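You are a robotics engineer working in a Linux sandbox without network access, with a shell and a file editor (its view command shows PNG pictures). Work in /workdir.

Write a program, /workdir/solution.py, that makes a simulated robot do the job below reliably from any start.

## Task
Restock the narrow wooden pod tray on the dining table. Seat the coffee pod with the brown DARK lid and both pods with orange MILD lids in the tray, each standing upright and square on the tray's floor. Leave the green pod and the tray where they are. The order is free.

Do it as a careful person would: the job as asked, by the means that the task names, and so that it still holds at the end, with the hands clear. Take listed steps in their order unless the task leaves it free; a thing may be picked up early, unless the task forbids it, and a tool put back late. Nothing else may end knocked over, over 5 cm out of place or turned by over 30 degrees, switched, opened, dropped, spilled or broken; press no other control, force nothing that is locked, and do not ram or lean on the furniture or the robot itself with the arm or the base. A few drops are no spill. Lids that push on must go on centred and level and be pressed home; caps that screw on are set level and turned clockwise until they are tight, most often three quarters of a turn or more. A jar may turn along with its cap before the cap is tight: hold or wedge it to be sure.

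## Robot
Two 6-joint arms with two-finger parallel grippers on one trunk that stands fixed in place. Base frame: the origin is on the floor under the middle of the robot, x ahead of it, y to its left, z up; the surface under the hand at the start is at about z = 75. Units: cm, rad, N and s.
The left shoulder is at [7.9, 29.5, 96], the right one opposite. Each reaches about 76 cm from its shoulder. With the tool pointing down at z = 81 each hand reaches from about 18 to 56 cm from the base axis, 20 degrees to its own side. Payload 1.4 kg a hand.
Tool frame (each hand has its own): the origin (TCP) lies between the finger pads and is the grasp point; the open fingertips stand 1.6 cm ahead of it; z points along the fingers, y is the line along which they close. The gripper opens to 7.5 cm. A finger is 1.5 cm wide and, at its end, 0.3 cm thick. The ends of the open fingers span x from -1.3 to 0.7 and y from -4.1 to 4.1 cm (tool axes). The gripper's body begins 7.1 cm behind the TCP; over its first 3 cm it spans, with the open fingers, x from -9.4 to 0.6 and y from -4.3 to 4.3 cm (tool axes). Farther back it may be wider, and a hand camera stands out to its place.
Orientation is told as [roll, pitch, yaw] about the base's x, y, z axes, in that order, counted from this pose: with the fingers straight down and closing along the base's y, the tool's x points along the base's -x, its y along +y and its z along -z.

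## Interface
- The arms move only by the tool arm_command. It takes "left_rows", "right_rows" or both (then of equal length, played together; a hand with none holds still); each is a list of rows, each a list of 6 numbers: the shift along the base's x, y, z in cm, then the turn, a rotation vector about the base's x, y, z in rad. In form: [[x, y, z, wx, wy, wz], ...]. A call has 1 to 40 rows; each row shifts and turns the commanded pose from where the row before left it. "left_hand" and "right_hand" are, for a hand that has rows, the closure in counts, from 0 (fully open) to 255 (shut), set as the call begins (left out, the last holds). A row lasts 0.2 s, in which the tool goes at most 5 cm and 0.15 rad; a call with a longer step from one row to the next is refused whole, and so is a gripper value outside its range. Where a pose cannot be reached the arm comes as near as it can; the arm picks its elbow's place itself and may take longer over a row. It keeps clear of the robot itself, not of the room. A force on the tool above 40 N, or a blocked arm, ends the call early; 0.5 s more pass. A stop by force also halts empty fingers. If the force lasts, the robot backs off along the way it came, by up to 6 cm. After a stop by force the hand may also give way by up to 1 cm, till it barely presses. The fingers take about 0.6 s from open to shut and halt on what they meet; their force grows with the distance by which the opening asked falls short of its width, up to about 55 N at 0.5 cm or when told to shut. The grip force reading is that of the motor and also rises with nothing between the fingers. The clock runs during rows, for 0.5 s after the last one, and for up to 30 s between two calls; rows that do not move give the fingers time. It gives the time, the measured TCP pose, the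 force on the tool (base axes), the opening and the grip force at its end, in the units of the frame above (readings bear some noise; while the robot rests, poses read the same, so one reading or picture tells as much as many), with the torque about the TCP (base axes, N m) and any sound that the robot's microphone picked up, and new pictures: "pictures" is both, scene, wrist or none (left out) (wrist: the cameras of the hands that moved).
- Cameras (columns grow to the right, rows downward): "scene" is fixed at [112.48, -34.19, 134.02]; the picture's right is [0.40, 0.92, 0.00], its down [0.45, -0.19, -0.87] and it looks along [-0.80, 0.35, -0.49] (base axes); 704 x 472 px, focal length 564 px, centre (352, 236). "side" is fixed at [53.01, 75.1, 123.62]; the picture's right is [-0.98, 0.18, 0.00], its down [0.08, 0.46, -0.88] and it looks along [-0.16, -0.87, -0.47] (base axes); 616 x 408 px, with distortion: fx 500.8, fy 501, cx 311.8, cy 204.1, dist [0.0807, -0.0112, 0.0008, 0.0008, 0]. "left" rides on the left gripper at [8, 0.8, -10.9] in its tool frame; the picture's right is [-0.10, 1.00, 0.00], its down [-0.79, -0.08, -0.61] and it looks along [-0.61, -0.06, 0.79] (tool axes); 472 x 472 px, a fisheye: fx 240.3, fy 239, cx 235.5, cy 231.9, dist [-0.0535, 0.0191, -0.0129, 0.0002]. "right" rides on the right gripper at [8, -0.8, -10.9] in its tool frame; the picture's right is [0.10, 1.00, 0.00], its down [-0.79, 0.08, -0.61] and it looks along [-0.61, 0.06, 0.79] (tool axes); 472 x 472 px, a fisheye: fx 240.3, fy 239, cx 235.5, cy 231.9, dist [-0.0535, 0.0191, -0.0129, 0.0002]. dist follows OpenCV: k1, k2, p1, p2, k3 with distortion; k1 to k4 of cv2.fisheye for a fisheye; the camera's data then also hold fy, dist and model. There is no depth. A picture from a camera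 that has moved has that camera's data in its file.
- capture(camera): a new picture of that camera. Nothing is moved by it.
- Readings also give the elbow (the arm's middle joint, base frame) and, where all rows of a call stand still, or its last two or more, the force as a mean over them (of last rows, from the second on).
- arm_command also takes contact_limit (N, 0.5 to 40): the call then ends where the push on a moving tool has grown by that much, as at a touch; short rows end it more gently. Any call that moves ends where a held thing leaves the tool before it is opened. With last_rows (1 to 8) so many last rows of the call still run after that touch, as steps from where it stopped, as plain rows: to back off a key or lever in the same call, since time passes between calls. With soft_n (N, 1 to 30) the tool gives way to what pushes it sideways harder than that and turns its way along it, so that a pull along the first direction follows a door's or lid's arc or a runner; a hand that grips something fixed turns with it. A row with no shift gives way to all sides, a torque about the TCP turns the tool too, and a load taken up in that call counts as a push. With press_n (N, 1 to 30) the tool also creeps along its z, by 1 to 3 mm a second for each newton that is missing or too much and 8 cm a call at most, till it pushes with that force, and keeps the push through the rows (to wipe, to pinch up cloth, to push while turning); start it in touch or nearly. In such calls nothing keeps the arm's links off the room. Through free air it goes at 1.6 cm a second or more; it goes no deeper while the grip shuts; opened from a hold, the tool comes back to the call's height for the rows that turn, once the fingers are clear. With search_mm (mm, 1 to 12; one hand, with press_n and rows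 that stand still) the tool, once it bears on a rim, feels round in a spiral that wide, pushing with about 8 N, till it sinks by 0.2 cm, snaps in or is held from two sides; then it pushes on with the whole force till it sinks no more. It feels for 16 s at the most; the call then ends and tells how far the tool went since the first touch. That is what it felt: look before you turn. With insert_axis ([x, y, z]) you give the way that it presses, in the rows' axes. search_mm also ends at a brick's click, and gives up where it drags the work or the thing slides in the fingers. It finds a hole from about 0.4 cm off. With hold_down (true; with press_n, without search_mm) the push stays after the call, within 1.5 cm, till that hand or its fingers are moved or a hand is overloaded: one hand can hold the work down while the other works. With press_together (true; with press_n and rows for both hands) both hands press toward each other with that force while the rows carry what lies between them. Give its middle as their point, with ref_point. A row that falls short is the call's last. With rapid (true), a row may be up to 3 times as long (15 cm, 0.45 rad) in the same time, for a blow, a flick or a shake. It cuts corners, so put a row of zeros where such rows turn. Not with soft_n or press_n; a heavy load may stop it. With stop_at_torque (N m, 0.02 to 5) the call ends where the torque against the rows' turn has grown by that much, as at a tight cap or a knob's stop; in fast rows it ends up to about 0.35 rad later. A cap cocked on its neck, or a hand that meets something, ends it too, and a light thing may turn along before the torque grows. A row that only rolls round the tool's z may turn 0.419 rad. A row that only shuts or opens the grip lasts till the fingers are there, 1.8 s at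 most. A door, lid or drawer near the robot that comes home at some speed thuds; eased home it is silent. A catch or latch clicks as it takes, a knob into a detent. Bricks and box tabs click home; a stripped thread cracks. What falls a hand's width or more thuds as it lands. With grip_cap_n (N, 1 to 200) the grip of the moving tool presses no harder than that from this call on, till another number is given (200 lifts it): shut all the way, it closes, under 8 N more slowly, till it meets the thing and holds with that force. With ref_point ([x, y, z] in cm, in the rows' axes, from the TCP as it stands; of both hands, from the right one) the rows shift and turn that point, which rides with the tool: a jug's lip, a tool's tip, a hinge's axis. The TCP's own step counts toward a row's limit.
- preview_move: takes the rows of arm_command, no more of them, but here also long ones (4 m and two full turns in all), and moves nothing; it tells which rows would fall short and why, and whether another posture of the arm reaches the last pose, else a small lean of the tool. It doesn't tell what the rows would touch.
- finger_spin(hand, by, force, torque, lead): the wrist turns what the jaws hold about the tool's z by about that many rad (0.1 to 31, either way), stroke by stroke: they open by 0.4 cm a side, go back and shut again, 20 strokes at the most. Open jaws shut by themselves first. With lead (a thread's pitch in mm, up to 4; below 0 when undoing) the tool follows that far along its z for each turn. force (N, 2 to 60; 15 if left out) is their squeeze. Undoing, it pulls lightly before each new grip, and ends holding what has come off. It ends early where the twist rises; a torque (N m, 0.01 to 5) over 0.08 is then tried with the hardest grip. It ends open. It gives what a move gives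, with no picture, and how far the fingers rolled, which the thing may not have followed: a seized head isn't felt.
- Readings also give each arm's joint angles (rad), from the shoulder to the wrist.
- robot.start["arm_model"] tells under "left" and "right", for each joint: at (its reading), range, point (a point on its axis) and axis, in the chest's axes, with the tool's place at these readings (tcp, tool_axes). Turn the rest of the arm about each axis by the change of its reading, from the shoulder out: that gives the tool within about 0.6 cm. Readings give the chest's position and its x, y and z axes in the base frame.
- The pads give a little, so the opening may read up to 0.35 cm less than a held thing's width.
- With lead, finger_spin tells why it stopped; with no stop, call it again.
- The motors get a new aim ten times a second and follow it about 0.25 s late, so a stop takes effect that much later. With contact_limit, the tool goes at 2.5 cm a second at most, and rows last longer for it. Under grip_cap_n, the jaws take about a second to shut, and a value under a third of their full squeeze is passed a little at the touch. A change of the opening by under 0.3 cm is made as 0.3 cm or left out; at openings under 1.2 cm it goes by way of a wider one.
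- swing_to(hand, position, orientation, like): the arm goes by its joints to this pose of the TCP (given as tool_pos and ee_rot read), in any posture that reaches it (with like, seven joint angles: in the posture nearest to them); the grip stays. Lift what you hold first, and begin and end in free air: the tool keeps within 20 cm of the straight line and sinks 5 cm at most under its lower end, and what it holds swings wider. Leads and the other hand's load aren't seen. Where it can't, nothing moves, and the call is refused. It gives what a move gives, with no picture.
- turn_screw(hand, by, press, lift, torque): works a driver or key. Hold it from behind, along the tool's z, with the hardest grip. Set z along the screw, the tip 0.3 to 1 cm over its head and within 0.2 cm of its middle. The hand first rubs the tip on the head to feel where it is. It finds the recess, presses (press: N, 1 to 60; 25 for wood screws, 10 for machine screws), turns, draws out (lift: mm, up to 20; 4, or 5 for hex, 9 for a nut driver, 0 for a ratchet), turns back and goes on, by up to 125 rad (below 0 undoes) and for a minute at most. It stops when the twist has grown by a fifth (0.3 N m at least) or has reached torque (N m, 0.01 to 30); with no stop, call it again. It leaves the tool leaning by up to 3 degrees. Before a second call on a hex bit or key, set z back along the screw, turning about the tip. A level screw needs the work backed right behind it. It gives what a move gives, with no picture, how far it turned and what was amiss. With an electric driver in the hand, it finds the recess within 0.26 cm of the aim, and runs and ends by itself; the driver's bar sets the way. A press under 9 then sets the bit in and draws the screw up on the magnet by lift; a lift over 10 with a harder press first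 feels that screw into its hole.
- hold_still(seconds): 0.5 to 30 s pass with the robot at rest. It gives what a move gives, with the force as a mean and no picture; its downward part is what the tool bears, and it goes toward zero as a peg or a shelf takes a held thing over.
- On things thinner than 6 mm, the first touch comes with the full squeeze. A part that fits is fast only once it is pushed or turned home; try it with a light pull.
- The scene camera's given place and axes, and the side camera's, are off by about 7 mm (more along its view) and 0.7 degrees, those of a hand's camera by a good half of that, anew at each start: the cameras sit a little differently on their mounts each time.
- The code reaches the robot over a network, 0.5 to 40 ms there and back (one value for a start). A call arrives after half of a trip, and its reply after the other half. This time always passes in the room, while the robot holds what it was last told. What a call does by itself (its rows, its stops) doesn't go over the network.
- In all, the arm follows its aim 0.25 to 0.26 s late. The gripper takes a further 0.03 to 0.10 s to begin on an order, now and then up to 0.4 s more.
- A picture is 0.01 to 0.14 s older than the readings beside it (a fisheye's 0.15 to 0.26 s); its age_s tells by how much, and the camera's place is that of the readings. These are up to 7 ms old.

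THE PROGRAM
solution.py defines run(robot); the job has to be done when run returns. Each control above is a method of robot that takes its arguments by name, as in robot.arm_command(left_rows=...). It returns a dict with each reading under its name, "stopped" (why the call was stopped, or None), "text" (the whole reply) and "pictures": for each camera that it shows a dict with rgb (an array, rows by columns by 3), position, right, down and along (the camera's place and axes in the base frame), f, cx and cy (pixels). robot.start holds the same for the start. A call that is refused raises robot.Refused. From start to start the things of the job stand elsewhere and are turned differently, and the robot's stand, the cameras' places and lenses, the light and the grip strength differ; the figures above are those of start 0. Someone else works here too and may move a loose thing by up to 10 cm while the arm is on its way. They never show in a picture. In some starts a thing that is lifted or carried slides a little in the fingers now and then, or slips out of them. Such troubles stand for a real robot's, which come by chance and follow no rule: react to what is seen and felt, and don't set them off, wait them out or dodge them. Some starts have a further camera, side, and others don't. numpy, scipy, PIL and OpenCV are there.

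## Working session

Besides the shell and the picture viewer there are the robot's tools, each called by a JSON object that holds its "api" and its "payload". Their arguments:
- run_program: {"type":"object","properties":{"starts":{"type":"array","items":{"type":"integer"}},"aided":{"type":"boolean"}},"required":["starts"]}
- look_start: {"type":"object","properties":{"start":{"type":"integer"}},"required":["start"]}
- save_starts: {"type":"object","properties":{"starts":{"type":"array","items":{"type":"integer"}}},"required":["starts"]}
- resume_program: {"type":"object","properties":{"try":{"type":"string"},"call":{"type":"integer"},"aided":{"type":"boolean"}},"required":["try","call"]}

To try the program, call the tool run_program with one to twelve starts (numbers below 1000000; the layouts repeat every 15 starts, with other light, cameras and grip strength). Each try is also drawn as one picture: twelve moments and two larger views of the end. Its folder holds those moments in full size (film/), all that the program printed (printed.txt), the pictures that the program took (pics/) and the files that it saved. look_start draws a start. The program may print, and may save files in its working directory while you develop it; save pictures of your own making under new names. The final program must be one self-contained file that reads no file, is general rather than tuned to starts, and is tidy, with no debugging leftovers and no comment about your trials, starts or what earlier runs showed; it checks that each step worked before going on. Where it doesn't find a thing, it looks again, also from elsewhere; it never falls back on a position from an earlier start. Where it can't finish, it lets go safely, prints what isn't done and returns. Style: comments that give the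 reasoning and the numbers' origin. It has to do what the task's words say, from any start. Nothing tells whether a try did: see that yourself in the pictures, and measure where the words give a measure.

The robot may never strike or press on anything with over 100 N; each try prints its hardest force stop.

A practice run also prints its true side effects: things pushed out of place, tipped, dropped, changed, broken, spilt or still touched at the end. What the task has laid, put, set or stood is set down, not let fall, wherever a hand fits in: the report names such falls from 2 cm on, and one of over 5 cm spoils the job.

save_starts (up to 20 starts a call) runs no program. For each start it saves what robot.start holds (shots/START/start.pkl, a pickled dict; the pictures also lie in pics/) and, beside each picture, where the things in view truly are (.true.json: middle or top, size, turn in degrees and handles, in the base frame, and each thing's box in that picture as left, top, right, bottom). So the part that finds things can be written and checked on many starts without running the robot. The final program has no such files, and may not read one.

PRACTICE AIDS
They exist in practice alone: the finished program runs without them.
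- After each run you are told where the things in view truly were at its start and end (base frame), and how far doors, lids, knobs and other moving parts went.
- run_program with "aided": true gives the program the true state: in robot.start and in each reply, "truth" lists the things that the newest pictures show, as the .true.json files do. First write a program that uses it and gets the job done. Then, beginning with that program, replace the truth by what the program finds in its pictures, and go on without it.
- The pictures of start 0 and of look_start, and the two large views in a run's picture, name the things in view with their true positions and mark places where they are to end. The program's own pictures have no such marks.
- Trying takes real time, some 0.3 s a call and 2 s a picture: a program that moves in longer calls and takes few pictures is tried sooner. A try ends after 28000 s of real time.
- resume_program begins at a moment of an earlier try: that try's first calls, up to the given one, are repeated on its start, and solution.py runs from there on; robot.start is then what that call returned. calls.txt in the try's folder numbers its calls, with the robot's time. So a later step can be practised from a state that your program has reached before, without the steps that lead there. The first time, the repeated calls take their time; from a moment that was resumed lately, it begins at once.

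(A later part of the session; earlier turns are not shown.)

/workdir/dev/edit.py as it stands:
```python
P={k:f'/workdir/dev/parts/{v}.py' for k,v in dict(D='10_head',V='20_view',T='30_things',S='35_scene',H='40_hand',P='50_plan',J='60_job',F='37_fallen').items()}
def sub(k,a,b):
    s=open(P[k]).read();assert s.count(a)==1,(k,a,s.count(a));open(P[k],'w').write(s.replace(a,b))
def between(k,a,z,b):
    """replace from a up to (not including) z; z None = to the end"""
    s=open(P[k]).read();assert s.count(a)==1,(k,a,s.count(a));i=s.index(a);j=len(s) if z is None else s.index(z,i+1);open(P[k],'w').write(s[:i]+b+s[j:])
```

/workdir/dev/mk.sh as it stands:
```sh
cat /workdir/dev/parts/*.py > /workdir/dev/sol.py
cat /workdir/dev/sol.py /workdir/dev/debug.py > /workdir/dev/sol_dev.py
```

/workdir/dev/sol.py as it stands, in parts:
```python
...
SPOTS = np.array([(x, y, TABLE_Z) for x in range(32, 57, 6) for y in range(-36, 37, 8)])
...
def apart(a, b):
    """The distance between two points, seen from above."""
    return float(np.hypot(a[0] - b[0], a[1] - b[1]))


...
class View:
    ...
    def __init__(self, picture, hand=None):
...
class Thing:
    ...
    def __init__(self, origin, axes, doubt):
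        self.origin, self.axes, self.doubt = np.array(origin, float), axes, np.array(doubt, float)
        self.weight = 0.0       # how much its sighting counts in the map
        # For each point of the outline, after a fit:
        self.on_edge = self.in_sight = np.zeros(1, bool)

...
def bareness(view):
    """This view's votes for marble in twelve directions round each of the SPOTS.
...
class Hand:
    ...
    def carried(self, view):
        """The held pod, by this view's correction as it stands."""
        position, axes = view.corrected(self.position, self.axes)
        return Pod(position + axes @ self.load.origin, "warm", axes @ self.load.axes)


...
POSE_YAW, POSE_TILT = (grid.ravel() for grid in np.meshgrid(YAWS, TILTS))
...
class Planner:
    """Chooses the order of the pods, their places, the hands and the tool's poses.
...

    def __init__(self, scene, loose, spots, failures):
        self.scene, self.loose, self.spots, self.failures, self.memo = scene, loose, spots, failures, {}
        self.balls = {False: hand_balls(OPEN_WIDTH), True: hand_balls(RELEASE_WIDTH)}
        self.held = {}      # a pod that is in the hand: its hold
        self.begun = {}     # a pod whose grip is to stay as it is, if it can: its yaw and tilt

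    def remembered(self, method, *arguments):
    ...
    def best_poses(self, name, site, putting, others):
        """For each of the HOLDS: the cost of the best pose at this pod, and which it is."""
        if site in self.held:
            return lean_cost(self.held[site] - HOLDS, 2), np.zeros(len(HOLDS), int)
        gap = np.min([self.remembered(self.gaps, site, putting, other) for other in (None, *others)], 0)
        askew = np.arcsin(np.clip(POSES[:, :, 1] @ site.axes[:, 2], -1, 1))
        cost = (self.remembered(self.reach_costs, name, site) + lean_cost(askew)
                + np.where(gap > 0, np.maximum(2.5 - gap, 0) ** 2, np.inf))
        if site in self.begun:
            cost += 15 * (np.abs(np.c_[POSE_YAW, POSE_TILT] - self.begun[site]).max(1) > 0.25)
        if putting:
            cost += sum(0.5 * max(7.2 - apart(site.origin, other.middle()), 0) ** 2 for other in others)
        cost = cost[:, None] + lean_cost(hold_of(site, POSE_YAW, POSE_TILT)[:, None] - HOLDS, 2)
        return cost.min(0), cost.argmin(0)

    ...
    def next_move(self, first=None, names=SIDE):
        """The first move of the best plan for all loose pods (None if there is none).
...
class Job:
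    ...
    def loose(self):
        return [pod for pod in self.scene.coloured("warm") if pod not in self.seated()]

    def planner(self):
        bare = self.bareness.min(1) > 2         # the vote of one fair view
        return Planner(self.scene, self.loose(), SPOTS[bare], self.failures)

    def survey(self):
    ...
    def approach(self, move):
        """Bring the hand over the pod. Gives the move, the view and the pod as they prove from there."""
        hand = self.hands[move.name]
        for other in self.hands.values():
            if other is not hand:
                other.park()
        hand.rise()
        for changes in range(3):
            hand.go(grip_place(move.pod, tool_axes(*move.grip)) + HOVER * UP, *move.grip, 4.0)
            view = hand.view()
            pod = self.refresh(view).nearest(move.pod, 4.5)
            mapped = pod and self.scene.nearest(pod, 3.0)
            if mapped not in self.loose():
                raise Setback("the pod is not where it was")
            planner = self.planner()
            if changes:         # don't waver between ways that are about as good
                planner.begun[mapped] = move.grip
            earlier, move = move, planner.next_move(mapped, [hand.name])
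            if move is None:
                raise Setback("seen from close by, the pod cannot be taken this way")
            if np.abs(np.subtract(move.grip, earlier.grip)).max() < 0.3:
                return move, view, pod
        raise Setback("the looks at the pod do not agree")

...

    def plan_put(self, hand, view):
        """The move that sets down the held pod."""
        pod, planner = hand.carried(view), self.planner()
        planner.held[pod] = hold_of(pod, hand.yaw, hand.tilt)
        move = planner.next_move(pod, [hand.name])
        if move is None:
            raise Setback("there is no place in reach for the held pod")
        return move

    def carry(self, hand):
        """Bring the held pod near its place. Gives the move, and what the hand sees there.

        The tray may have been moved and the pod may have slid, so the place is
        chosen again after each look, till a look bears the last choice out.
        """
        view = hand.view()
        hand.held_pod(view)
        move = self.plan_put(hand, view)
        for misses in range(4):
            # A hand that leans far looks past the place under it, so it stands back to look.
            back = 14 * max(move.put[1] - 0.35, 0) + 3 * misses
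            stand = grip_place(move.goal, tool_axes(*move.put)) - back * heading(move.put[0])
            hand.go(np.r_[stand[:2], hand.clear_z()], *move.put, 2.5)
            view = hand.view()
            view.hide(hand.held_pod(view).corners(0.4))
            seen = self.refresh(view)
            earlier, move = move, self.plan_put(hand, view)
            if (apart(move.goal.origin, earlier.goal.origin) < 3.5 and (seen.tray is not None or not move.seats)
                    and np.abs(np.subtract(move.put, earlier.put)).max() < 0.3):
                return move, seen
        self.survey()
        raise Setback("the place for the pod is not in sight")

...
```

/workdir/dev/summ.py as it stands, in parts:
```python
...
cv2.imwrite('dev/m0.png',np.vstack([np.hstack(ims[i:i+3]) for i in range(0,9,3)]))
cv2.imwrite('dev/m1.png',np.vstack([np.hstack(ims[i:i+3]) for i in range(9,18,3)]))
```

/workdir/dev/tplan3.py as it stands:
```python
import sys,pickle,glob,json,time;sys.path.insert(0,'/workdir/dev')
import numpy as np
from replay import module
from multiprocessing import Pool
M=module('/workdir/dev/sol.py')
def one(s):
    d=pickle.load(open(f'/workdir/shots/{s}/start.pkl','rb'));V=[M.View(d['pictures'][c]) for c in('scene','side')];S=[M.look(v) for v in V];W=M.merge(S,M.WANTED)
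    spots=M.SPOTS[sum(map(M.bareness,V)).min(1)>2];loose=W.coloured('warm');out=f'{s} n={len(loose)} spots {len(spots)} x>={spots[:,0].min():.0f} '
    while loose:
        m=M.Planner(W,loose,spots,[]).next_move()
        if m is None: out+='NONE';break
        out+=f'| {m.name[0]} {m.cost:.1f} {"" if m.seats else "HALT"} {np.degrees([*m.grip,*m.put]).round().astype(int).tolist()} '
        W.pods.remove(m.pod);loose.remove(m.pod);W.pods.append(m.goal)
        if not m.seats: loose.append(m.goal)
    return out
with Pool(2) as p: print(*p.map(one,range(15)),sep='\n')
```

```bash
cd /workdir; cat > /tmp/e.py <<'EOF'
import sys
sys.path.insert(0,'dev')
from edit import *
sub('P','''    def __init__(self, scene, loose, spots, failures):
        self.scene, self.loose, self.spots, self.failures, self.memo = scene, loose, spots, failures, {}
''','''    def __init__(self, scene, loose, spots, failures, begun=None):
        self.scene, self.loose, self.spots, self.failures, self.memo = scene, loose, spots, failures, {}
        self.begun = begun      # a move that is under way, and whose poses are to stay if they can
''')
sub('P','''        self.held = {}      # a pod that is in the hand: its hold
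        self.begun = {}     # a pod whose grip is to stay as it is, if it can: its yaw and tilt
''','''        self.held = {}          # a pod that is in the hand: its hold
''')
sub('P','''        if site in self.begun:
            cost += 15 * (np.abs(np.c_[POSE_YAW, POSE_TILT] - self.begun[site]).max(1) > 0.25)
''','''        if self.begun is not None:
            # Don't waver between ways that are about as good. A set-down has to yield
            # sooner than a grip, because the pod may have swung in the fingers.
            _, _, pod, goal, grip, put, _ = self.begun
            place, pose, weight = (goal, put, 4) if putting else (pod, grip, 15)
            if apart(place.origin, site.origin) < 4.5:
                cost += weight * (np.abs(np.c_[POSE_YAW, POSE_TILT] - pose).max(1) > 0.25)
''')
sub('J','''    def planner(self):
        bare = self.bareness.min(1) > 2         # the vote of one fair view
        return Planner(self.scene, self.loose(), SPOTS[bare], self.failures)
''','''    def planner(self, begun=None):
        bare = self.bareness.min(1) > 2         # the vote of one fair view
        return Planner(self.scene, self.loose(), SPOTS[bare], self.failures, begun)
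''')
sub('J','''            planner = self.planner()
            if changes:         # don't waver between ways that are about as good
                planner.begun[mapped] = move.grip
            earlier, move = move, planner.next_move(mapped, [hand.name])
''','''            earlier, move = move, self.planner(move if changes else None).next_move(mapped, [hand.name])
''')
sub('J','''    def plan_put(self, hand, view):
        """The move that sets down the held pod."""
        pod, planner = hand.carried(view), self.planner()
''','''    def plan_put(self, hand, view, begun=None):
        """The move that sets down the held pod."""
        pod, planner = hand.carried(view), self.planner(begun)
''')
sub('J','''        move = self.plan_put(hand, view)
        for misses in range(4):
''','''        move, misses = self.plan_put(hand, view), 0
        for looks in range(4):
''')
sub('J','''            earlier, move = move, self.plan_put(hand, view)
''','''            misses += seen.tray is None
            earlier, move = move, self.plan_put(hand, view, move if looks else None)
''')
EOF
python3 /tmp/e.py && sh dev/mk.sh && diff dev/sol_022.py dev/sol.py; awk 'length>118' dev/sol.py | wc -l; timeout 500 python3 dev/tplan3.py | tail -15
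```

```text
1168c1168
<     def __init__(self, scene, loose, spots, failures):
---
>     def __init__(self, scene, loose, spots, failures, begun=None):
1169a1170
>         self.begun = begun      # a move that is under way, and whose poses are to stay if they can
1171,1172c1172
<         self.held = {}      # a pod that is in the hand: its hold
<         self.begun = {}     # a pod whose grip is to stay as it is, if it can: its yaw and tilt
---
>         self.held = {}          # a pod that is in the hand: its hold
1224,1225c1224,1230
<         if site in self.begun:
<             cost += 15 * (np.abs(np.c_[POSE_YAW, POSE_TILT] - self.begun[site]).max(1) > 0.25)
---
>         if self.begun is not None:
>             # Don't waver between ways that are about as good. A set-down has to yield
>             # sooner than a grip, because the pod may have swung in the fingers.
>             _, _, pod, goal, grip, put, _ = self.begun
>             place, pose, weight = (goal, put, 4) if putting else (pod, grip, 15)
>             if apart(place.origin, site.origin) < 4.5:
>                 cost += weight * (np.abs(np.c_[POSE_YAW, POSE_TILT] - pose).max(1) > 0.25)
1389c1394
<     def planner(self):
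---
>     def planner(self, begun=None):
1391c1396
<         return Planner(self.scene, self.loose(), SPOTS[bare], self.failures)
---
>         return Planner(self.scene, self.loose(), SPOTS[bare], self.failures, begun)
1456,1459c1461
<             planner = self.planner()
<             if changes:         # don't waver between ways that are about as good
<                 planner.begun[mapped] = move.grip
<             earlier, move = move, planner.next_move(mapped, [hand.name])
---
>             earlier, move = move, self.planner(move if changes else None).next_move(mapped, [hand.name])
1503c1505
<     def plan_put(self, hand, view):
---
>     def plan_put(self, hand, view, begun=None):
1505c1507
<         pod, planner = hand.carried(view), self.planner()
---
>         pod, planner = hand.carried(view), self.planner(begun)
1520,1521c1522,1523
<         move = self.plan_put(hand, view)
<         for misses in range(4):
---
>         move, misses = self.plan_put(hand, view), 0
>         for looks in range(4):
1529c1531,1532
<             earlier, move = move, self.plan_put(hand, view)
---
>             misses += seen.tray is None
>             earlier, move = move, self.plan_put(hand, view, move if looks else None)
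0
0 n=3 spots 14 x>=38 | r 0.2  [15, 15, 38, 15] | l 0.9  [0, 30, -38, 30] | l 0.2  [-15, 10, -38, 10] 
1 n=3 spots 15 x>=38 | r 0.3  [0, 10, 30, 10] | l 0.1  [-22, 10, -30, 10] | l 0.3  [-22, 20, -45, 20] 
2 n=3 spots 9 x>=44 | l 0.3  [-30, 20, -45, 20] | l 1.6  [-22, 40, -30, 40] | r 0.2  [15, 15, 30, 15] 
3 n=3 spots 16 x>=32 | r 0.4  [15, 15, 30, 15] | l 0.2  [-15, 10, -45, 10] | l 0.1  [-30, 15, -38, 15] 
4 n=3 spots 9 x>=32 | l 0.2  [-15, 10, -38, 10] | r 0.1  [15, 10, 30, 10] | l 0.9  [-15, 30, -45, 30] 
5 n=3 spots 19 x>=38 | l 2.8  [-45, 45, -53, 45] | l 2.9  [-22, 50, -38, 50] | r 0.3  [0, 20, 22, 20] 
6 n=3 spots 21 x>=32 | l 0.4  [7, 20, -15, 20] | r 0.6  [60, 25, 30, 25] | l 0.9  [-82, 25, -60, 25] 
7 n=3 spots 22 x>=38 | l 1.2  [-45, 35, -22, 35] | l 0.4  [7, 20, -7, 20] | l 1.0  [-15, 30, -53, 30] 
8 n=3 spots 23 x>=38 | r 0.9  [7, 30, 22, 30] | l 1.7  [-22, 40, -38, 40] | l 0.9  [-7, 30, -38, 30] 
9 n=3 spots 11 x>=38 | l 2.2  [-22, 45, -22, 45] | r 0.9  [0, 30, 22, 30] | r 1.8  [38, 40, 45, 40] 
10 n=3 spots 8 x>=44 | l 5.8  [-30, 55, -45, 55] | l 0.4  [-22, 20, -45, 20] | r 0.4  [60, 10, 30, 10] 
11 n=3 spots 25 x>=32 | l 0.7  [-22, 25, -60, 25] | r 0.1  [38, 10, 22, 10] | r 0.4  [-38, 5, 22, 5] 
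12 n=3 spots 9 x>=38 | l 0.1  [-30, 10, -45, 10] | r 0.1  [22, 10, 38, 10] | l 0.4  [-7, 20, -22, 20] 
13 n=3 spots 17 x>=38 | l 0.1  [-38, 10, -45, 10] | r 0.2  [22, 10, 38, 10] | l 0.3  [-15, 20, -30, 20] 
14 n=3 spots 10 x>=44 | r 0.3  [0, 10, 38, 10] | l 1.2  [-15, 35, -22, 35] | l 0.6  [-22, 25, -15, 25] 
```

```bash
cd /workdir; cp dev/sol.py dev/sol_023.py; cp dev/sol.py solution.py; python3 -m pyflakes solution.py 2>&1 | head -5; grep -n "open(\|pickle\|truth\|imwrite" solution.py
```

```text
python3.13: No module named pyflakes
```

{"api": "run_program", "payload": {"starts": [165,166,167,168,169,170,171,172,173,174,175,176]}}

```text
start 165: the program ran to its end; ended at 194 s after 173 calls; force stops 0; side effects: none; picture: runs/023_start165/film.png
truly, at the start (base frame, cm): dark coffee pod middle [39.2, -18.3, 77.3], turned -20.0 degrees; pod tray top [44.9, 2.5, 75.5], turned -26.0 degrees; mild coffee pod middle [41.5, 21.5, 77.3], turned -37.0 degrees; mild coffee pod middle [62.9, 27.3, 77.3], turned 20.0 degrees; pod tray middle [44.9, 2.5, 76.0], turned -26.0 degrees
truly, at the end (base frame, cm): dark coffee pod middle [37.8, 6.0, 77.8], turned 2.0 degrees; pod tray top [44.9, 2.5, 75.5], turned -26.0 degrees; mild coffee pod middle [44.7, 2.6, 77.8], turned -60.0 degrees; mild coffee pod middle [52.1, -1.3, 77.8], turned -24.0 degrees; decaf coffee pod middle [60.0, -11.8, 77.3], turned 90.0 degrees; pod tray middle [44.9, 2.5, 76.0], turned -26.0 degrees
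Done: all three pods stand in the tray.

start 166: the program ran to its end; ended at 205 s after 173 calls; force stops 0; side effects: none; picture: runs/023_start166/film.png
truly, at the start (base frame, cm): dark coffee pod middle [35.0, -27.9, 77.3], turned 159.0 degrees; pod tray top [44.7, 2.8, 75.5], turned -83.0 degrees; mild coffee pod middle [35.3, 16.8, 77.3], turned 88.0 degrees; mild coffee pod middle [55.7, 13.4, 77.3], turned -61.0 degrees; decaf coffee pod middle [46.7, -18.0, 77.3], turned 90.0 degrees; pod tray middle [44.7, 2.8, 76.0], turned -83.0 degrees
truly, at the end (base frame, cm): dark coffee pod middle [45.9, -5.2, 77.8], turned -177.0 degrees; pod tray top [44.7, 2.8, 75.5], turned -83.0 degrees; mild coffee pod middle [43.7, 10.4, 77.8], turned 83.0 degrees; mild coffee pod middle [44.8, 2.7, 77.8], turned -91.0 degrees; decaf coffee pod middle [46.7, -18.0, 77.3], turned 90.0 degrees; pod tray middle [44.7, 2.8, 76.0], turned -83.0 degrees
Done: all three pods stand in the tray.

start 167: the program ran to its end; ended at 212 s after 186 calls; force stops 0; side effects: none; picture: runs/023_start167/film.png
truly, at the start (base frame, cm): dark coffee pod middle [46.1, -19.3, 77.3], turned -151.0 degrees; pod tray top [49.7, -5.0, 75.5], turned -171.0 degrees; mild coffee pod middle [44.8, 8.6, 77.3], turned -21.0 degrees; mild coffee pod middle [61.1, 8.1, 77.3], turned -127.0 degrees; pod tray middle [49.7, -5.0, 76.0], turned -171.0 degrees; decaf coffee pod middle [60.0, -23.6, 77.3], turned 90.0 degrees
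truly, at the end (base frame, cm): dark coffee pod middle [48.1, -5.0, 77.8], turned -136.0 degrees; pod tray top [49.7, -5.0, 75.5], turned -171.0 degrees; mild coffee pod middle [41.9, -6.5, 77.8], turned -36.0 degrees; mild coffee pod middle [55.9, -4.1, 77.8], turned -141.0 degrees; decaf coffee pod middle [60.0, -23.6, 77.3], turned 90.0 degrees; pod tray middle [49.7, -5.0, 76.0], turned -171.0 degrees
Setback: the pod has moved
Done: all three pods stand in the tray.

start 168: the program ran to its end; ended at 216 s after 179 calls; force stops 0; side effects: none; picture: runs/023_start168/film.png
truly, at the start (base frame, cm): dark coffee pod middle [32.2, -23.2, 77.3], turned -86.0 degrees; pod tray top [44.1, -2.2, 75.5], turned 157.0 degrees; mild coffee pod middle [42.3, 23.0, 77.3], turned 14.0 degrees; mild coffee pod middle [44.3, 9.7, 77.3], turned -85.0 degrees; pod tray middle [44.1, -2.2, 76.0], turned 157.0 degrees; decaf coffee pod middle [45.1, -18.0, 77.3], turned 90.0 degrees
truly, at the end (base frame, cm): dark coffee pod middle [51.4, -5.3, 77.8], turned -79.0 degrees; pod tray top [44.1, -2.2, 75.5], turned 157.0 degrees; mild coffee pod middle [36.8, 0.7, 77.8], turned -21.0 degrees; mild coffee pod middle [44.1, -2.2, 77.8], turned -101.0 degrees; decaf coffee pod middle [45.1, -18.0, 77.3], turned 90.0 degrees; pod tray middle [44.1, -2.2, 76.0], turned 157.0 degrees
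Setback: the pod has moved
Done: all three pods stand in the tray.

start 169: the program ran to its end; ended at 207 s after 173 calls; force stops 0; side effects: none; picture: runs/023_start169/film.png
truly, at the start (base frame, cm): dark coffee pod middle [42.5, -18.0, 77.3], turned 16.0 degrees; pod tray top [40.3, -0.2, 75.5], turned -47.0 degrees; mild coffee pod middle [41.0, 21.7, 77.3], turned -178.0 degrees; mild coffee pod middle [61.6, 15.4, 77.3], turned -149.0 degrees; pod tray middle [40.3, -0.2, 76.0], turned -47.0 degrees; decaf coffee pod middle [55.0, -21.8, 77.3], turned 90.0 degrees
truly, at the end (base frame, cm): dark coffee pod middle [45.6, -5.9, 77.8], turned 31.0 degrees; pod tray top [40.3, -0.2, 75.5], turned -47.0 degrees; mild coffee pod middle [35.1, 5.8, 77.8], turned 160.0 degrees; mild coffee pod middle [40.4, -0.4, 77.8], turned -172.0 degrees; decaf coffee pod middle [55.0, -21.8, 77.3], turned 90.0 degrees; pod tray middle [40.3, -0.2, 76.0], turned -47.0 degrees
Done: all three pods stand in the tray.

start 170: the program ran to its end; ended at 209 s after 186 calls; force stops 0; side effects: none; picture: runs/023_start170/film.png
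truly, at the start (base frame, cm): dark coffee pod middle [59.7, -31.8, 77.3], turned -43.0 degrees; pod tray top [49.3, -14.5, 75.5], turned 51.0 degrees; mild coffee pod middle [65.1, 13.1, 77.3], turned -134.0 degrees; mild coffee pod middle [65.6, 4.8, 77.3], turned 131.0 degrees; pod tray middle [49.3, -14.5, 76.0], turned 51.0 degrees
truly, at the end (base frame, cm): dark coffee pod middle [49.5, -14.4, 77.8], turned -21.0 degrees; pod tray top [49.3, -14.5, 75.5], turned 51.0 degrees; mild coffee pod middle [54.4, -8.4, 77.8], turned -127.0 degrees; mild coffee pod middle [44.7, -20.8, 77.8], turned 102.0 degrees; pod tray middle [49.3, -14.5, 76.0], turned 51.0 degrees; decaf coffee pod middle [65.2, -23.0, 77.3], turned 90.0 degrees
Done: all three pods stand in the tray.

start 171: the program ran to its end; ended at 197 s after 170 calls; force stops 0; side effects: none; picture: runs/023_start171/film.png
truly, at the start (base frame, cm): dark coffee pod middle [25.7, -14.9, 77.3], turned -43.0 degrees; pod tray top [54.4, 5.9, 75.5], turned -96.0 degrees; mild coffee pod middle [36.1, 16.0, 77.3], turned -82.0 degrees; mild coffee pod middle [49.8, 34.8, 77.3], turned -49.0 degrees; decaf coffee pod middle [50.0, -11.5, 77.3], turned 90.0 degrees; pod tray middle [54.4, 5.9, 76.0], turned -96.0 degrees
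truly, at the end (base frame, cm): dark coffee pod middle [54.1, 5.9, 77.8], turned -26.0 degrees; pod tray top [54.4, 5.9, 75.5], turned -96.0 degrees; mild coffee pod middle [53.8, -2.0, 77.8], turned -87.0 degrees; mild coffee pod middle [55.4, 13.7, 77.8], turned -73.0 degrees; decaf coffee pod middle [50.0, -11.5, 77.3], turned 90.0 degrees
Done: all three pods stand in the tray.

start 172: the program ran to its end; ended at 174 s after 160 calls; force stops 0; side effects: none; picture: runs/023_start172/film.png
truly, at the start (base frame, cm): dark coffee pod middle [42.8, -3.8, 77.3], turned -132.0 degrees; pod tray top [58.7, 15.0, 75.5], turned 94.0 degrees; mild coffee pod middle [33.4, 34.1, 77.3], turned -93.0 degrees; mild coffee pod middle [48.9, 17.9, 77.3], turned 47.0 degrees; pod tray middle [58.7, 15.0, 76.0], turned 94.0 degrees; decaf coffee pod middle [55.0, -7.6, 77.3], turned 90.0 degrees
truly, at the end (base frame, cm): dark coffee pod middle [59.7, 7.2, 77.8], turned -110.0 degrees; pod tray top [58.7, 15.0, 75.5], turned 94.0 degrees; mild coffee pod middle [58.4, 22.8, 77.8], turned -116.0 degrees; mild coffee pod middle [59.1, 14.9, 77.8], turned 11.0 degrees; pod tray middle [58.7, 15.0, 76.0], turned 94.0 degrees; decaf coffee pod middle [55.0, -7.6, 77.3], turned 90.0 degrees
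Done: all three pods stand in the tray.

start 173: the program ran to its end; ended at 201 s after 175 calls; force stops 0; side effects: none; picture: runs/023_start173/film.png
truly, at the start (base frame, cm): dark coffee pod middle [55.0, -22.4, 77.3], turned -19.0 degrees; pod tray top [52.2, -3.6, 75.5], turned 162.0 degrees; mild coffee pod middle [62.1, 21.2, 77.3], turned 53.0 degrees; mild coffee pod middle [63.5, 9.5, 77.3], turned -103.0 degrees; pod tray middle [52.2, -3.6, 76.0], turned 162.0 degrees
truly, at the end (base frame, cm): dark coffee pod middle [60.1, -5.8, 77.8], turned -4.0 degrees; pod tray top [52.2, -3.6, 75.5], turned 162.0 degrees; mild coffee pod middle [52.2, -4.0, 77.8], turned 26.0 degrees; mild coffee pod middle [45.0, -1.3, 77.8], turned -119.0 degrees; decaf coffee pod middle [63.7, -18.0, 77.3], turned 90.0 degrees
Done: all three pods stand in the tray.

start 174: the program ran to its end; ended at 197 s after 181 calls; force stops 0; side effects: none; picture: runs/023_start174/film.png
truly, at the start (base frame, cm): dark coffee pod middle [41.2, -26.7, 77.3], turned -87.0 degrees; pod tray top [59.6, -3.5, 75.5], turned 76.0 degrees; mild coffee pod middle [35.5, -4.2, 77.3], turned -168.0 degrees; mild coffee pod middle [47.5, 14.8, 77.3], turned -179.0 degrees; decaf coffee pod middle [55.0, -29.9, 77.3], turned 90.0 degrees; pod tray middle [59.6, -3.5, 76.0], turned 76.0 degrees
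truly, at the end (base frame, cm): dark coffee pod middle [59.9, -3.1, 77.8], turned -43.0 degrees; pod tray top [59.6, -3.5, 75.5], turned 76.0 degrees; mild coffee pod middle [58.1, -11.0, 77.8], turned 177.0 degrees; mild coffee pod middle [61.5, 4.1, 77.8], turned -179.0 degrees; decaf coffee pod middle [55.0, -29.9, 77.3], turned 90.0 degrees
Done: all three pods stand in the tray.

start 175: the program ran to its end; ended at 201 s after 175 calls; force stops 0; side effects: none; picture: runs/023_start175/film.png
truly, at the start (base frame, cm): dark coffee pod middle [37.3, -17.6, 77.3], turned 21.0 degrees; pod tray top [47.7, -9.1, 75.5], turned 180.0 degrees; mild coffee pod middle [48.4, 14.1, 77.3], turned 155.0 degrees; mild coffee pod middle [66.5, -3.1, 77.3], turned 59.0 degrees; pod tray middle [47.7, -9.1, 76.0], turned 180.0 degrees; decaf coffee pod middle [60.0, -26.5, 77.3], turned 90.0 degrees
truly, at the end (base frame, cm): dark coffee pod middle [47.8, -9.2, 77.8], turned -9.0 degrees; pod tray top [47.7, -9.1, 75.5], turned 180.0 degrees; mild coffee pod middle [40.0, -9.5, 77.8], turned 125.0 degrees; mild coffee pod middle [55.9, -9.3, 77.8], turned 44.0 degrees; decaf coffee pod middle [60.0, -26.5, 77.3], turned 90.0 degrees; pod tray middle [47.7, -9.1, 76.0], turned 180.0 degrees
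Done: all three pods stand in the tray.

start 176: the program ran to its end; ended at 213 s after 183 calls; force stops 0; side effects: none; picture: runs/023_start176/film.png
truly, at the start (base frame, cm): dark coffee pod middle [26.2, -33.0, 77.3], turned -50.0 degrees; pod tray top [38.9, -14.1, 75.5], turned 5.0 degrees; mild coffee pod middle [41.7, -2.4, 77.3], turned 20.0 degrees; mild coffee pod middle [55.5, 7.9, 77.3], turned 111.0 degrees; pod tray middle [38.9, -14.1, 76.0], turned 5.0 degrees; decaf coffee pod middle [50.0, -32.5, 77.3], turned 90.0 degrees
truly, at the end (base frame, cm): dark coffee pod middle [38.9, -14.0, 77.8], turned 21.0 degrees; pod tray top [38.9, -14.1, 75.5], turned 5.0 degrees; mild coffee pod middle [46.9, -13.6, 77.8], turned -10.0 degrees; mild coffee pod middle [31.1, -14.9, 77.8], turned 75.0 degrees; decaf coffee pod middle [50.0, -32.5, 77.3], turned 90.0 degrees; pod tray middle [38.9, -14.1, 76.0], turned 5.0 degrees
Setback: the pod has moved
Done: all three pods stand in the tray.
```

```bash
cd /workdir; cmp solution.py dev/sol_023.py && echo "solution.py = sol_023"; cat dev/ends.py; python3 dev/ends.py 023; ls runs | grep -c ^023
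```

```text
solution.py = sol_023
import sys, glob, cv2, numpy as np
ims=[]
for d in sorted(glob.glob(f'runs/{sys.argv[1]}_start*')):
    im=cv2.imread(d+'/film.png')[600:1000,20:620]
    im=cv2.resize(im,(450,300),interpolation=cv2.INTER_AREA)
    cv2.putText(im,d.split('start')[1],(5,25),0,0.9,(0,255,255),2); ims.append(im)
while len(ims)%3: ims.append(ims[0]*0)
cv2.imwrite('dev/m0.png',np.vstack([np.hstack(ims[i:i+3]) for i in range(0,len(ims),3)]))
12
```

View /workdir/dev/m0.png

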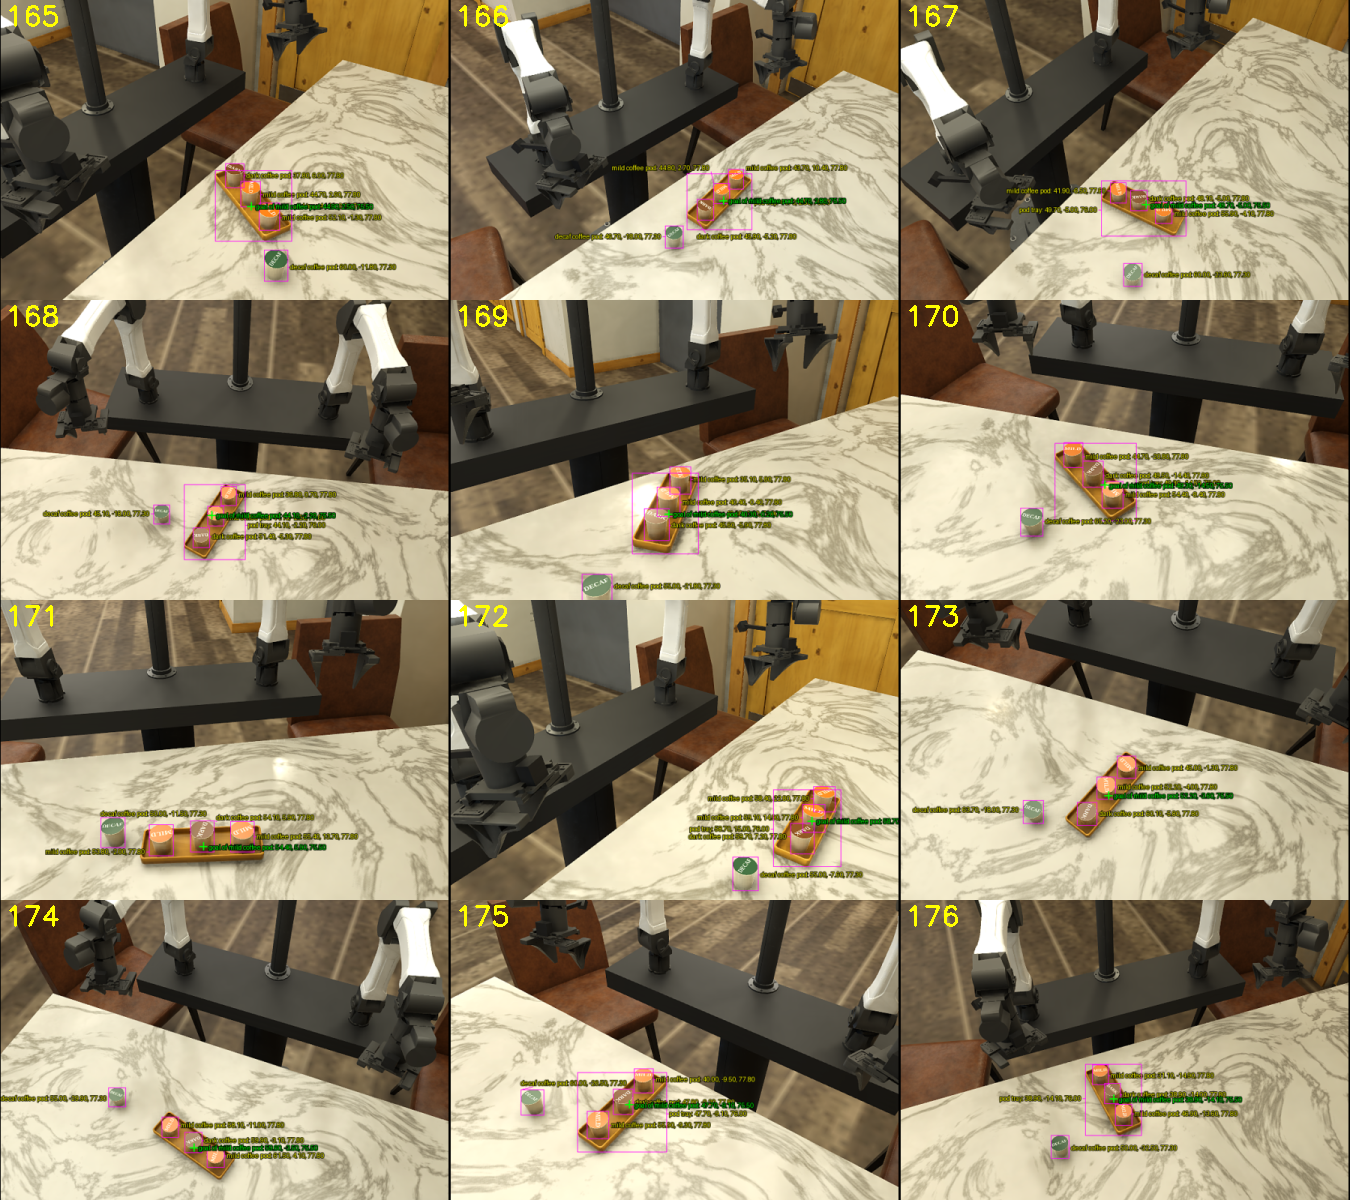

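```bash
cd /workdir; ls runs/023_start168/film | tail -4; ls runs/023_start168/pics | tail -5; python3 - <<'EOF'
import glob,cv2,numpy as np
ims=[]
for d in sorted(glob.glob('runs/023_start*')):
    f=sorted(glob.glob(d+'/pics/*_scene.png'))[-1]
    im=cv2.imread(f); h,w=im.shape[:2]
    im=cv2.resize(im[int(h*.35):int(h*.98),int(w*.17):int(w*.83)],(465,298),interpolation=cv2.INTER_CUBIC)
    cv2.putText(im,d.split('start')[1],(5,25),0,0.9,(255,0,255),2); ims.append(im)
cv2.imwrite('dev/m1.png',np.vstack([np.hstack(ims[i:i+3]) for i in range(0,len(ims),3)]))
EOF
```

```text
08_150s.png
09_175s.png
10_207s.png
11_216s.png
202_side.png
204_left.json
204_left.png
205_right.json
205_right.png
```

View /workdir/dev/m1.png

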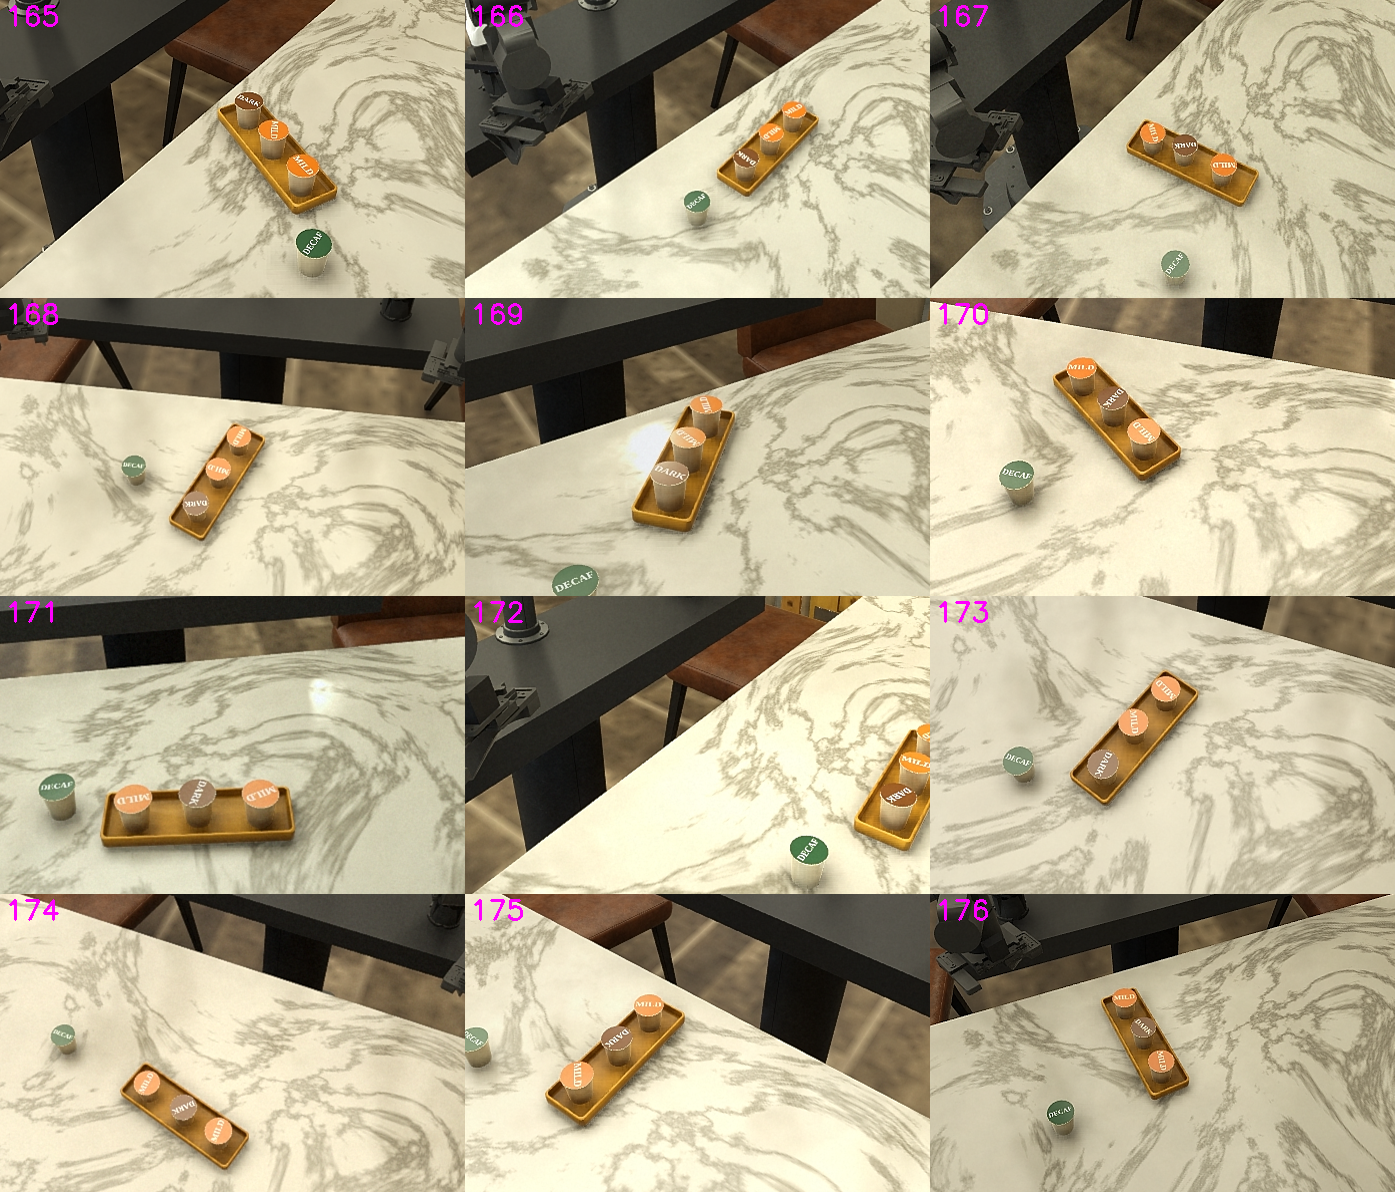

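{"api": "run_program", "payload": {"starts": [177,178,179,182,185,186,187,188,189,190,194,205]}}

```text
start 177: the program ran to its end; ended at 199 s after 161 calls; force stops 0; side effects: none; picture: runs/024_start177/film.png
truly, at the start (base frame, cm): dark coffee pod middle [36.4, -18.1, 77.3], turned 76.0 degrees; pod tray top [42.2, -3.7, 75.5], turned 18.0 degrees; mild coffee pod middle [42.0, 9.5, 77.3], turned -147.0 degrees; mild coffee pod middle [56.5, 20.6, 77.3], turned 135.0 degrees; pod tray middle [42.2, -3.7, 76.0], turned 18.0 degrees; decaf coffee pod middle [55.0, -19.4, 77.3], turned 90.0 degrees
truly, at the end (base frame, cm): dark coffee pod middle [34.8, -6.0, 77.8], turned 91.0 degrees; pod tray top [42.2, -3.7, 75.5], turned 18.0 degrees; mild coffee pod middle [49.8, -1.2, 77.8], turned -154.0 degrees; mild coffee pod middle [42.0, -3.8, 77.8], turned 97.0 degrees; decaf coffee pod middle [55.0, -19.4, 77.3], turned 90.0 degrees; pod tray middle [42.2, -3.7, 76.0], turned 18.0 degrees
Done: all three pods stand in the tray.

start 178: the program ran to its end; ended at 216 s after 188 calls; force stops 0; side effects: none; picture: runs/024_start178/film.png
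truly, at the start (base frame, cm): dark coffee pod middle [35.6, -18.2, 77.3], turned -46.0 degrees; pod tray top [42.3, 1.3, 75.5], turned -2.0 degrees; mild coffee pod middle [30.3, 12.2, 77.3], turned 109.0 degrees; mild coffee pod middle [44.5, 21.5, 77.3], turned -167.0 degrees; pod tray middle [42.3, 1.3, 76.0], turned -2.0 degrees; decaf coffee pod middle [55.0, -18.0, 77.3], turned 90.0 degrees
truly, at the end (base frame, cm): dark coffee pod middle [41.9, 1.4, 77.8], turned -22.0 degrees; pod tray top [42.3, 1.3, 75.5], turned -2.0 degrees; mild coffee pod middle [34.5, 1.4, 77.8], turned 105.0 degrees; mild coffee pod middle [48.6, 0.9, 77.8], turned 178.0 degrees; decaf coffee pod middle [55.0, -18.0, 77.3], turned 90.0 degrees; pod tray middle [42.3, 1.3, 76.0], turned -2.0 degrees
Setback: the pod has moved
Done: all three pods stand in the tray.

start 179: the program ran to its end; ended at 223 s after 191 calls; force stops 0; side effects: none; picture: runs/024_start179/film.png
truly, at the start (base frame, cm): dark coffee pod middle [46.5, -29.1, 77.3], turned 109.0 degrees; pod tray top [53.1, 1.0, 75.5], turned 22.0 degrees; mild coffee pod middle [40.3, 17.6, 77.3], turned -53.0 degrees; mild coffee pod middle [57.2, 20.1, 77.3], turned -22.0 degrees; pod tray middle [53.1, 1.0, 76.0], turned 22.0 degrees; decaf coffee pod middle [57.4, -18.0, 77.3], turned 90.0 degrees
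truly, at the end (base frame, cm): dark coffee pod middle [45.9, -1.7, 77.8], turned 147.0 degrees; pod tray top [53.1, 1.0, 75.5], turned 22.0 degrees; mild coffee pod middle [53.2, 0.6, 77.8], turned -35.0 degrees; mild coffee pod middle [60.4, 3.8, 77.8], turned -30.0 degrees; decaf coffee pod middle [57.4, -18.0, 77.3], turned 90.0 degrees
Setback: the pod has moved
Done: all three pods stand in the tray.

start 182: the program ran to its end; ended at 217 s after 187 calls; force stops 0; side effects: none; picture: runs/024_start182/film.png
truly, at the start (base frame, cm): dark coffee pod middle [46.1, -19.3, 77.3], turned -151.0 degrees; pod tray top [49.7, -5.0, 75.5], turned -171.0 degrees; mild coffee pod middle [44.8, 8.6, 77.3], turned -21.0 degrees; mild coffee pod middle [61.1, 8.1, 77.3], turned -127.0 degrees; pod tray middle [49.7, -5.0, 76.0], turned -171.0 degrees
truly, at the end (base frame, cm): dark coffee pod middle [42.0, -6.0, 77.8], turned -137.0 degrees; pod tray top [49.7, -5.0, 75.5], turned -171.0 degrees; mild coffee pod middle [55.9, -4.0, 77.8], turned -58.0 degrees; mild coffee pod middle [49.8, -5.3, 77.8], turned -149.0 degrees; decaf coffee pod middle [60.0, -23.6, 77.3], turned 90.0 degrees; pod tray middle [49.7, -5.0, 76.0], turned -171.0 degrees
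Setback: the pod has moved
Done: all three pods stand in the tray.

start 185: the program ran to its end; ended at 211 s after 189 calls; force stops 0; side effects: none; picture: runs/024_start185/film.png
truly, at the start (base frame, cm): dark coffee pod middle [59.7, -31.8, 77.3], turned -43.0 degrees; pod tray top [49.3, -14.5, 75.5], turned 51.0 degrees; mild coffee pod middle [65.1, 13.1, 77.3], turned -134.0 degrees; mild coffee pod middle [65.6, 4.8, 77.3], turned 131.0 degrees; pod tray middle [49.3, -14.5, 76.0], turned 51.0 degrees
truly, at the end (base frame, cm): dark coffee pod middle [49.8, -14.2, 77.8], turned -13.0 degrees; pod tray top [49.3, -14.5, 75.5], turned 51.0 degrees; mild coffee pod middle [54.0, -8.2, 77.8], turned -127.0 degrees; mild coffee pod middle [44.7, -20.9, 77.8], turned 102.0 degrees; pod tray middle [49.3, -14.5, 76.0], turned 51.0 degrees; decaf coffee pod middle [65.2, -23.0, 77.3], turned 90.0 degrees
Done: all three pods stand in the tray.

start 186: the program ran to its end; ended at 194 s after 179 calls; force stops 0; side effects: none; picture: runs/024_start186/film.png
truly, at the start (base frame, cm): dark coffee pod middle [25.7, -14.9, 77.3], turned -43.0 degrees; pod tray top [54.4, 5.9, 75.5], turned -96.0 degrees; mild coffee pod middle [36.1, 16.0, 77.3], turned -82.0 degrees; mild coffee pod middle [49.8, 34.8, 77.3], turned -49.0 degrees; decaf coffee pod middle [50.0, -11.5, 77.3], turned 90.0 degrees; pod tray middle [54.4, 5.9, 76.0], turned -96.0 degrees
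truly, at the end (base frame, cm): dark coffee pod middle [54.0, -2.0, 77.8], turned -3.0 degrees; pod tray top [54.4, 5.9, 75.5], turned -96.0 degrees; mild coffee pod middle [54.7, 5.9, 77.8], turned -111.0 degrees; mild coffee pod middle [55.5, 13.6, 77.8], turned -74.0 degrees; decaf coffee pod middle [50.0, -11.5, 77.3], turned 90.0 degrees
Done: all three pods stand in the tray.

start 187: the program ran to its end; ended at 292 s after 226 calls; force stops 0; side effects: none; picture: runs/024_start187/film.png
truly, at the start (base frame, cm): dark coffee pod middle [42.8, -3.8, 77.3], turned -132.0 degrees; pod tray top [58.7, 15.0, 75.5], turned 94.0 degrees; mild coffee pod middle [33.4, 34.1, 77.3], turned -93.0 degrees; mild coffee pod middle [48.9, 17.9, 77.3], turned 47.0 degrees; pod tray middle [58.7, 15.0, 76.0], turned 94.0 degrees; decaf coffee pod middle [55.0, -7.6, 77.3], turned 90.0 degrees
truly, at the end (base frame, cm): dark coffee pod middle [59.2, 7.4, 77.8], turned -110.0 degrees; pod tray top [58.7, 15.0, 75.5], turned 94.0 degrees; mild coffee pod middle [58.1, 22.7, 77.8], turned -114.0 degrees; mild coffee pod middle [58.8, 15.2, 77.8], turned 7.0 degrees; pod tray middle [58.7, 15.0, 76.0], turned 94.0 degrees; decaf coffee pod middle [55.0, -7.6, 77.3], turned 90.0 degrees
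Setback: the pod has moved
Done: all three pods stand in the tray.

start 188: the program ran to its end; ended at 188 s after 167 calls; force stops 0; side effects: none; picture: runs/024_start188/film.png
truly, at the start (base frame, cm): dark coffee pod middle [55.0, -22.4, 77.3], turned -19.0 degrees; pod tray top [52.2, -3.6, 75.5], turned 162.0 degrees; mild coffee pod middle [62.1, 21.2, 77.3], turned 53.0 degrees; mild coffee pod middle [63.5, 9.5, 77.3], turned -102.0 degrees; pod tray middle [52.2, -3.6, 76.0], turned 162.0 degrees
truly, at the end (base frame, cm): dark coffee pod middle [59.6, -6.1, 77.8], turned -4.0 degrees; pod tray top [52.2, -3.6, 75.5], turned 162.0 degrees; mild coffee pod middle [45.1, -1.4, 77.8], turned 21.0 degrees; mild coffee pod middle [52.5, -3.8, 77.8], turned -119.0 degrees; decaf coffee pod middle [63.7, -18.0, 77.3], turned 90.0 degrees
Done: all three pods stand in the tray.

start 189: the program ran to its end; ended at 186 s after 170 calls; force stops 0; side effects: none; picture: runs/024_start189/film.png
truly, at the start (base frame, cm): dark coffee pod middle [41.2, -26.7, 77.3], turned -87.0 degrees; pod tray top [59.6, -3.5, 75.5], turned 76.0 degrees; mild coffee pod middle [35.5, -4.2, 77.3], turned -168.0 degrees; mild coffee pod middle [47.5, 14.8, 77.3], turned -179.0 degrees; pod tray middle [59.6, -3.5, 76.0], turned 76.0 degrees; decaf coffee pod middle [55.0, -29.9, 77.3], turned 90.0 degrees
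truly, at the end (base frame, cm): dark coffee pod middle [57.8, -10.8, 77.8], turned -72.0 degrees; pod tray top [59.6, -3.5, 75.5], turned 76.0 degrees; mild coffee pod middle [59.8, -3.4, 77.8], turned -153.0 degrees; mild coffee pod middle [61.5, 4.2, 77.8], turned -179.0 degrees; decaf coffee pod middle [55.0, -29.9, 77.3], turned 90.0 degrees
Done: all three pods stand in the tray.

start 190: the program ran to its end; ended at 202 s after 171 calls; force stops 0; side effects: none; picture: runs/024_start190/film.png
truly, at the start (base frame, cm): dark coffee pod middle [37.3, -17.6, 77.3], turned 21.0 degrees; pod tray top [47.7, -9.1, 75.5], turned 180.0 degrees; mild coffee pod middle [48.4, 14.1, 77.3], turned 155.0 degrees; mild coffee pod middle [66.5, -3.1, 77.3], turned 59.0 degrees; pod tray middle [47.7, -9.1, 76.0], turned 180.0 degrees; decaf coffee pod middle [60.0, -26.5, 77.3], turned 90.0 degrees
truly, at the end (base frame, cm): dark coffee pod middle [47.7, -9.2, 77.8], turned -9.0 degrees; pod tray top [47.7, -9.1, 75.5], turned 180.0 degrees; mild coffee pod middle [40.0, -9.3, 77.8], turned 122.0 degrees; mild coffee pod middle [56.0, -9.1, 77.8], turned 51.0 degrees; decaf coffee pod middle [60.0, -26.5, 77.3], turned 90.0 degrees; pod tray middle [47.7, -9.1, 76.0], turned 180.0 degrees
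Done: all three pods stand in the tray.

start 194: the program ran to its end; ended at 199 s after 177 calls; force stops 0; side effects: none; picture: runs/024_start194/film.png
truly, at the start (base frame, cm): dark coffee pod middle [46.5, -29.1, 77.3], turned 109.0 degrees; pod tray top [53.1, 1.0, 75.5], turned 22.0 degrees; mild coffee pod middle [40.3, 17.6, 77.3], turned -53.0 degrees; mild coffee pod middle [57.2, 20.1, 77.3], turned -22.0 degrees; pod tray middle [53.1, 1.0, 76.0], turned 22.0 degrees; decaf coffee pod middle [57.4, -18.0, 77.3], turned 90.0 degrees
truly, at the end (base frame, cm): dark coffee pod middle [46.0, -1.8, 77.8], turned 151.0 degrees; pod tray top [53.1, 1.0, 75.5], turned 22.0 degrees; mild coffee pod middle [53.2, 0.7, 77.8], turned -38.0 degrees; mild coffee pod middle [60.6, 3.8, 77.8], turned -29.0 degrees; decaf coffee pod middle [57.4, -18.0, 77.3], turned 90.0 degrees
Done: all three pods stand in the tray.

start 205: the program ran to its end; ended at 214 s after 185 calls; force stops 0; side effects: none; picture: runs/024_start205/film.png
truly, at the start (base frame, cm): dark coffee pod middle [37.3, -17.6, 77.3], turned 21.0 degrees; pod tray top [47.7, -9.1, 75.5], turned 180.0 degrees; mild coffee pod middle [48.4, 14.1, 77.3], turned 155.0 degrees; mild coffee pod middle [66.5, -3.1, 77.3], turned 59.0 degrees; pod tray middle [47.7, -9.1, 76.0], turned 180.0 degrees; decaf coffee pod middle [60.0, -26.5, 77.3], turned 90.0 degrees
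truly, at the end (base frame, cm): dark coffee pod middle [47.6, -9.0, 77.8], turned 36.0 degrees; pod tray top [47.7, -9.1, 75.5], turned 180.0 degrees; mild coffee pod middle [40.1, -9.4, 77.8], turned 124.0 degrees; mild coffee pod middle [55.8, -9.1, 77.8], turned 44.0 degrees; decaf coffee pod middle [60.0, -26.5, 77.3], turned 90.0 degrees; pod tray middle [47.7, -9.1, 76.0], turned 180.0 degrees
Setback: the pod has moved
Done: all three pods stand in the tray.
```

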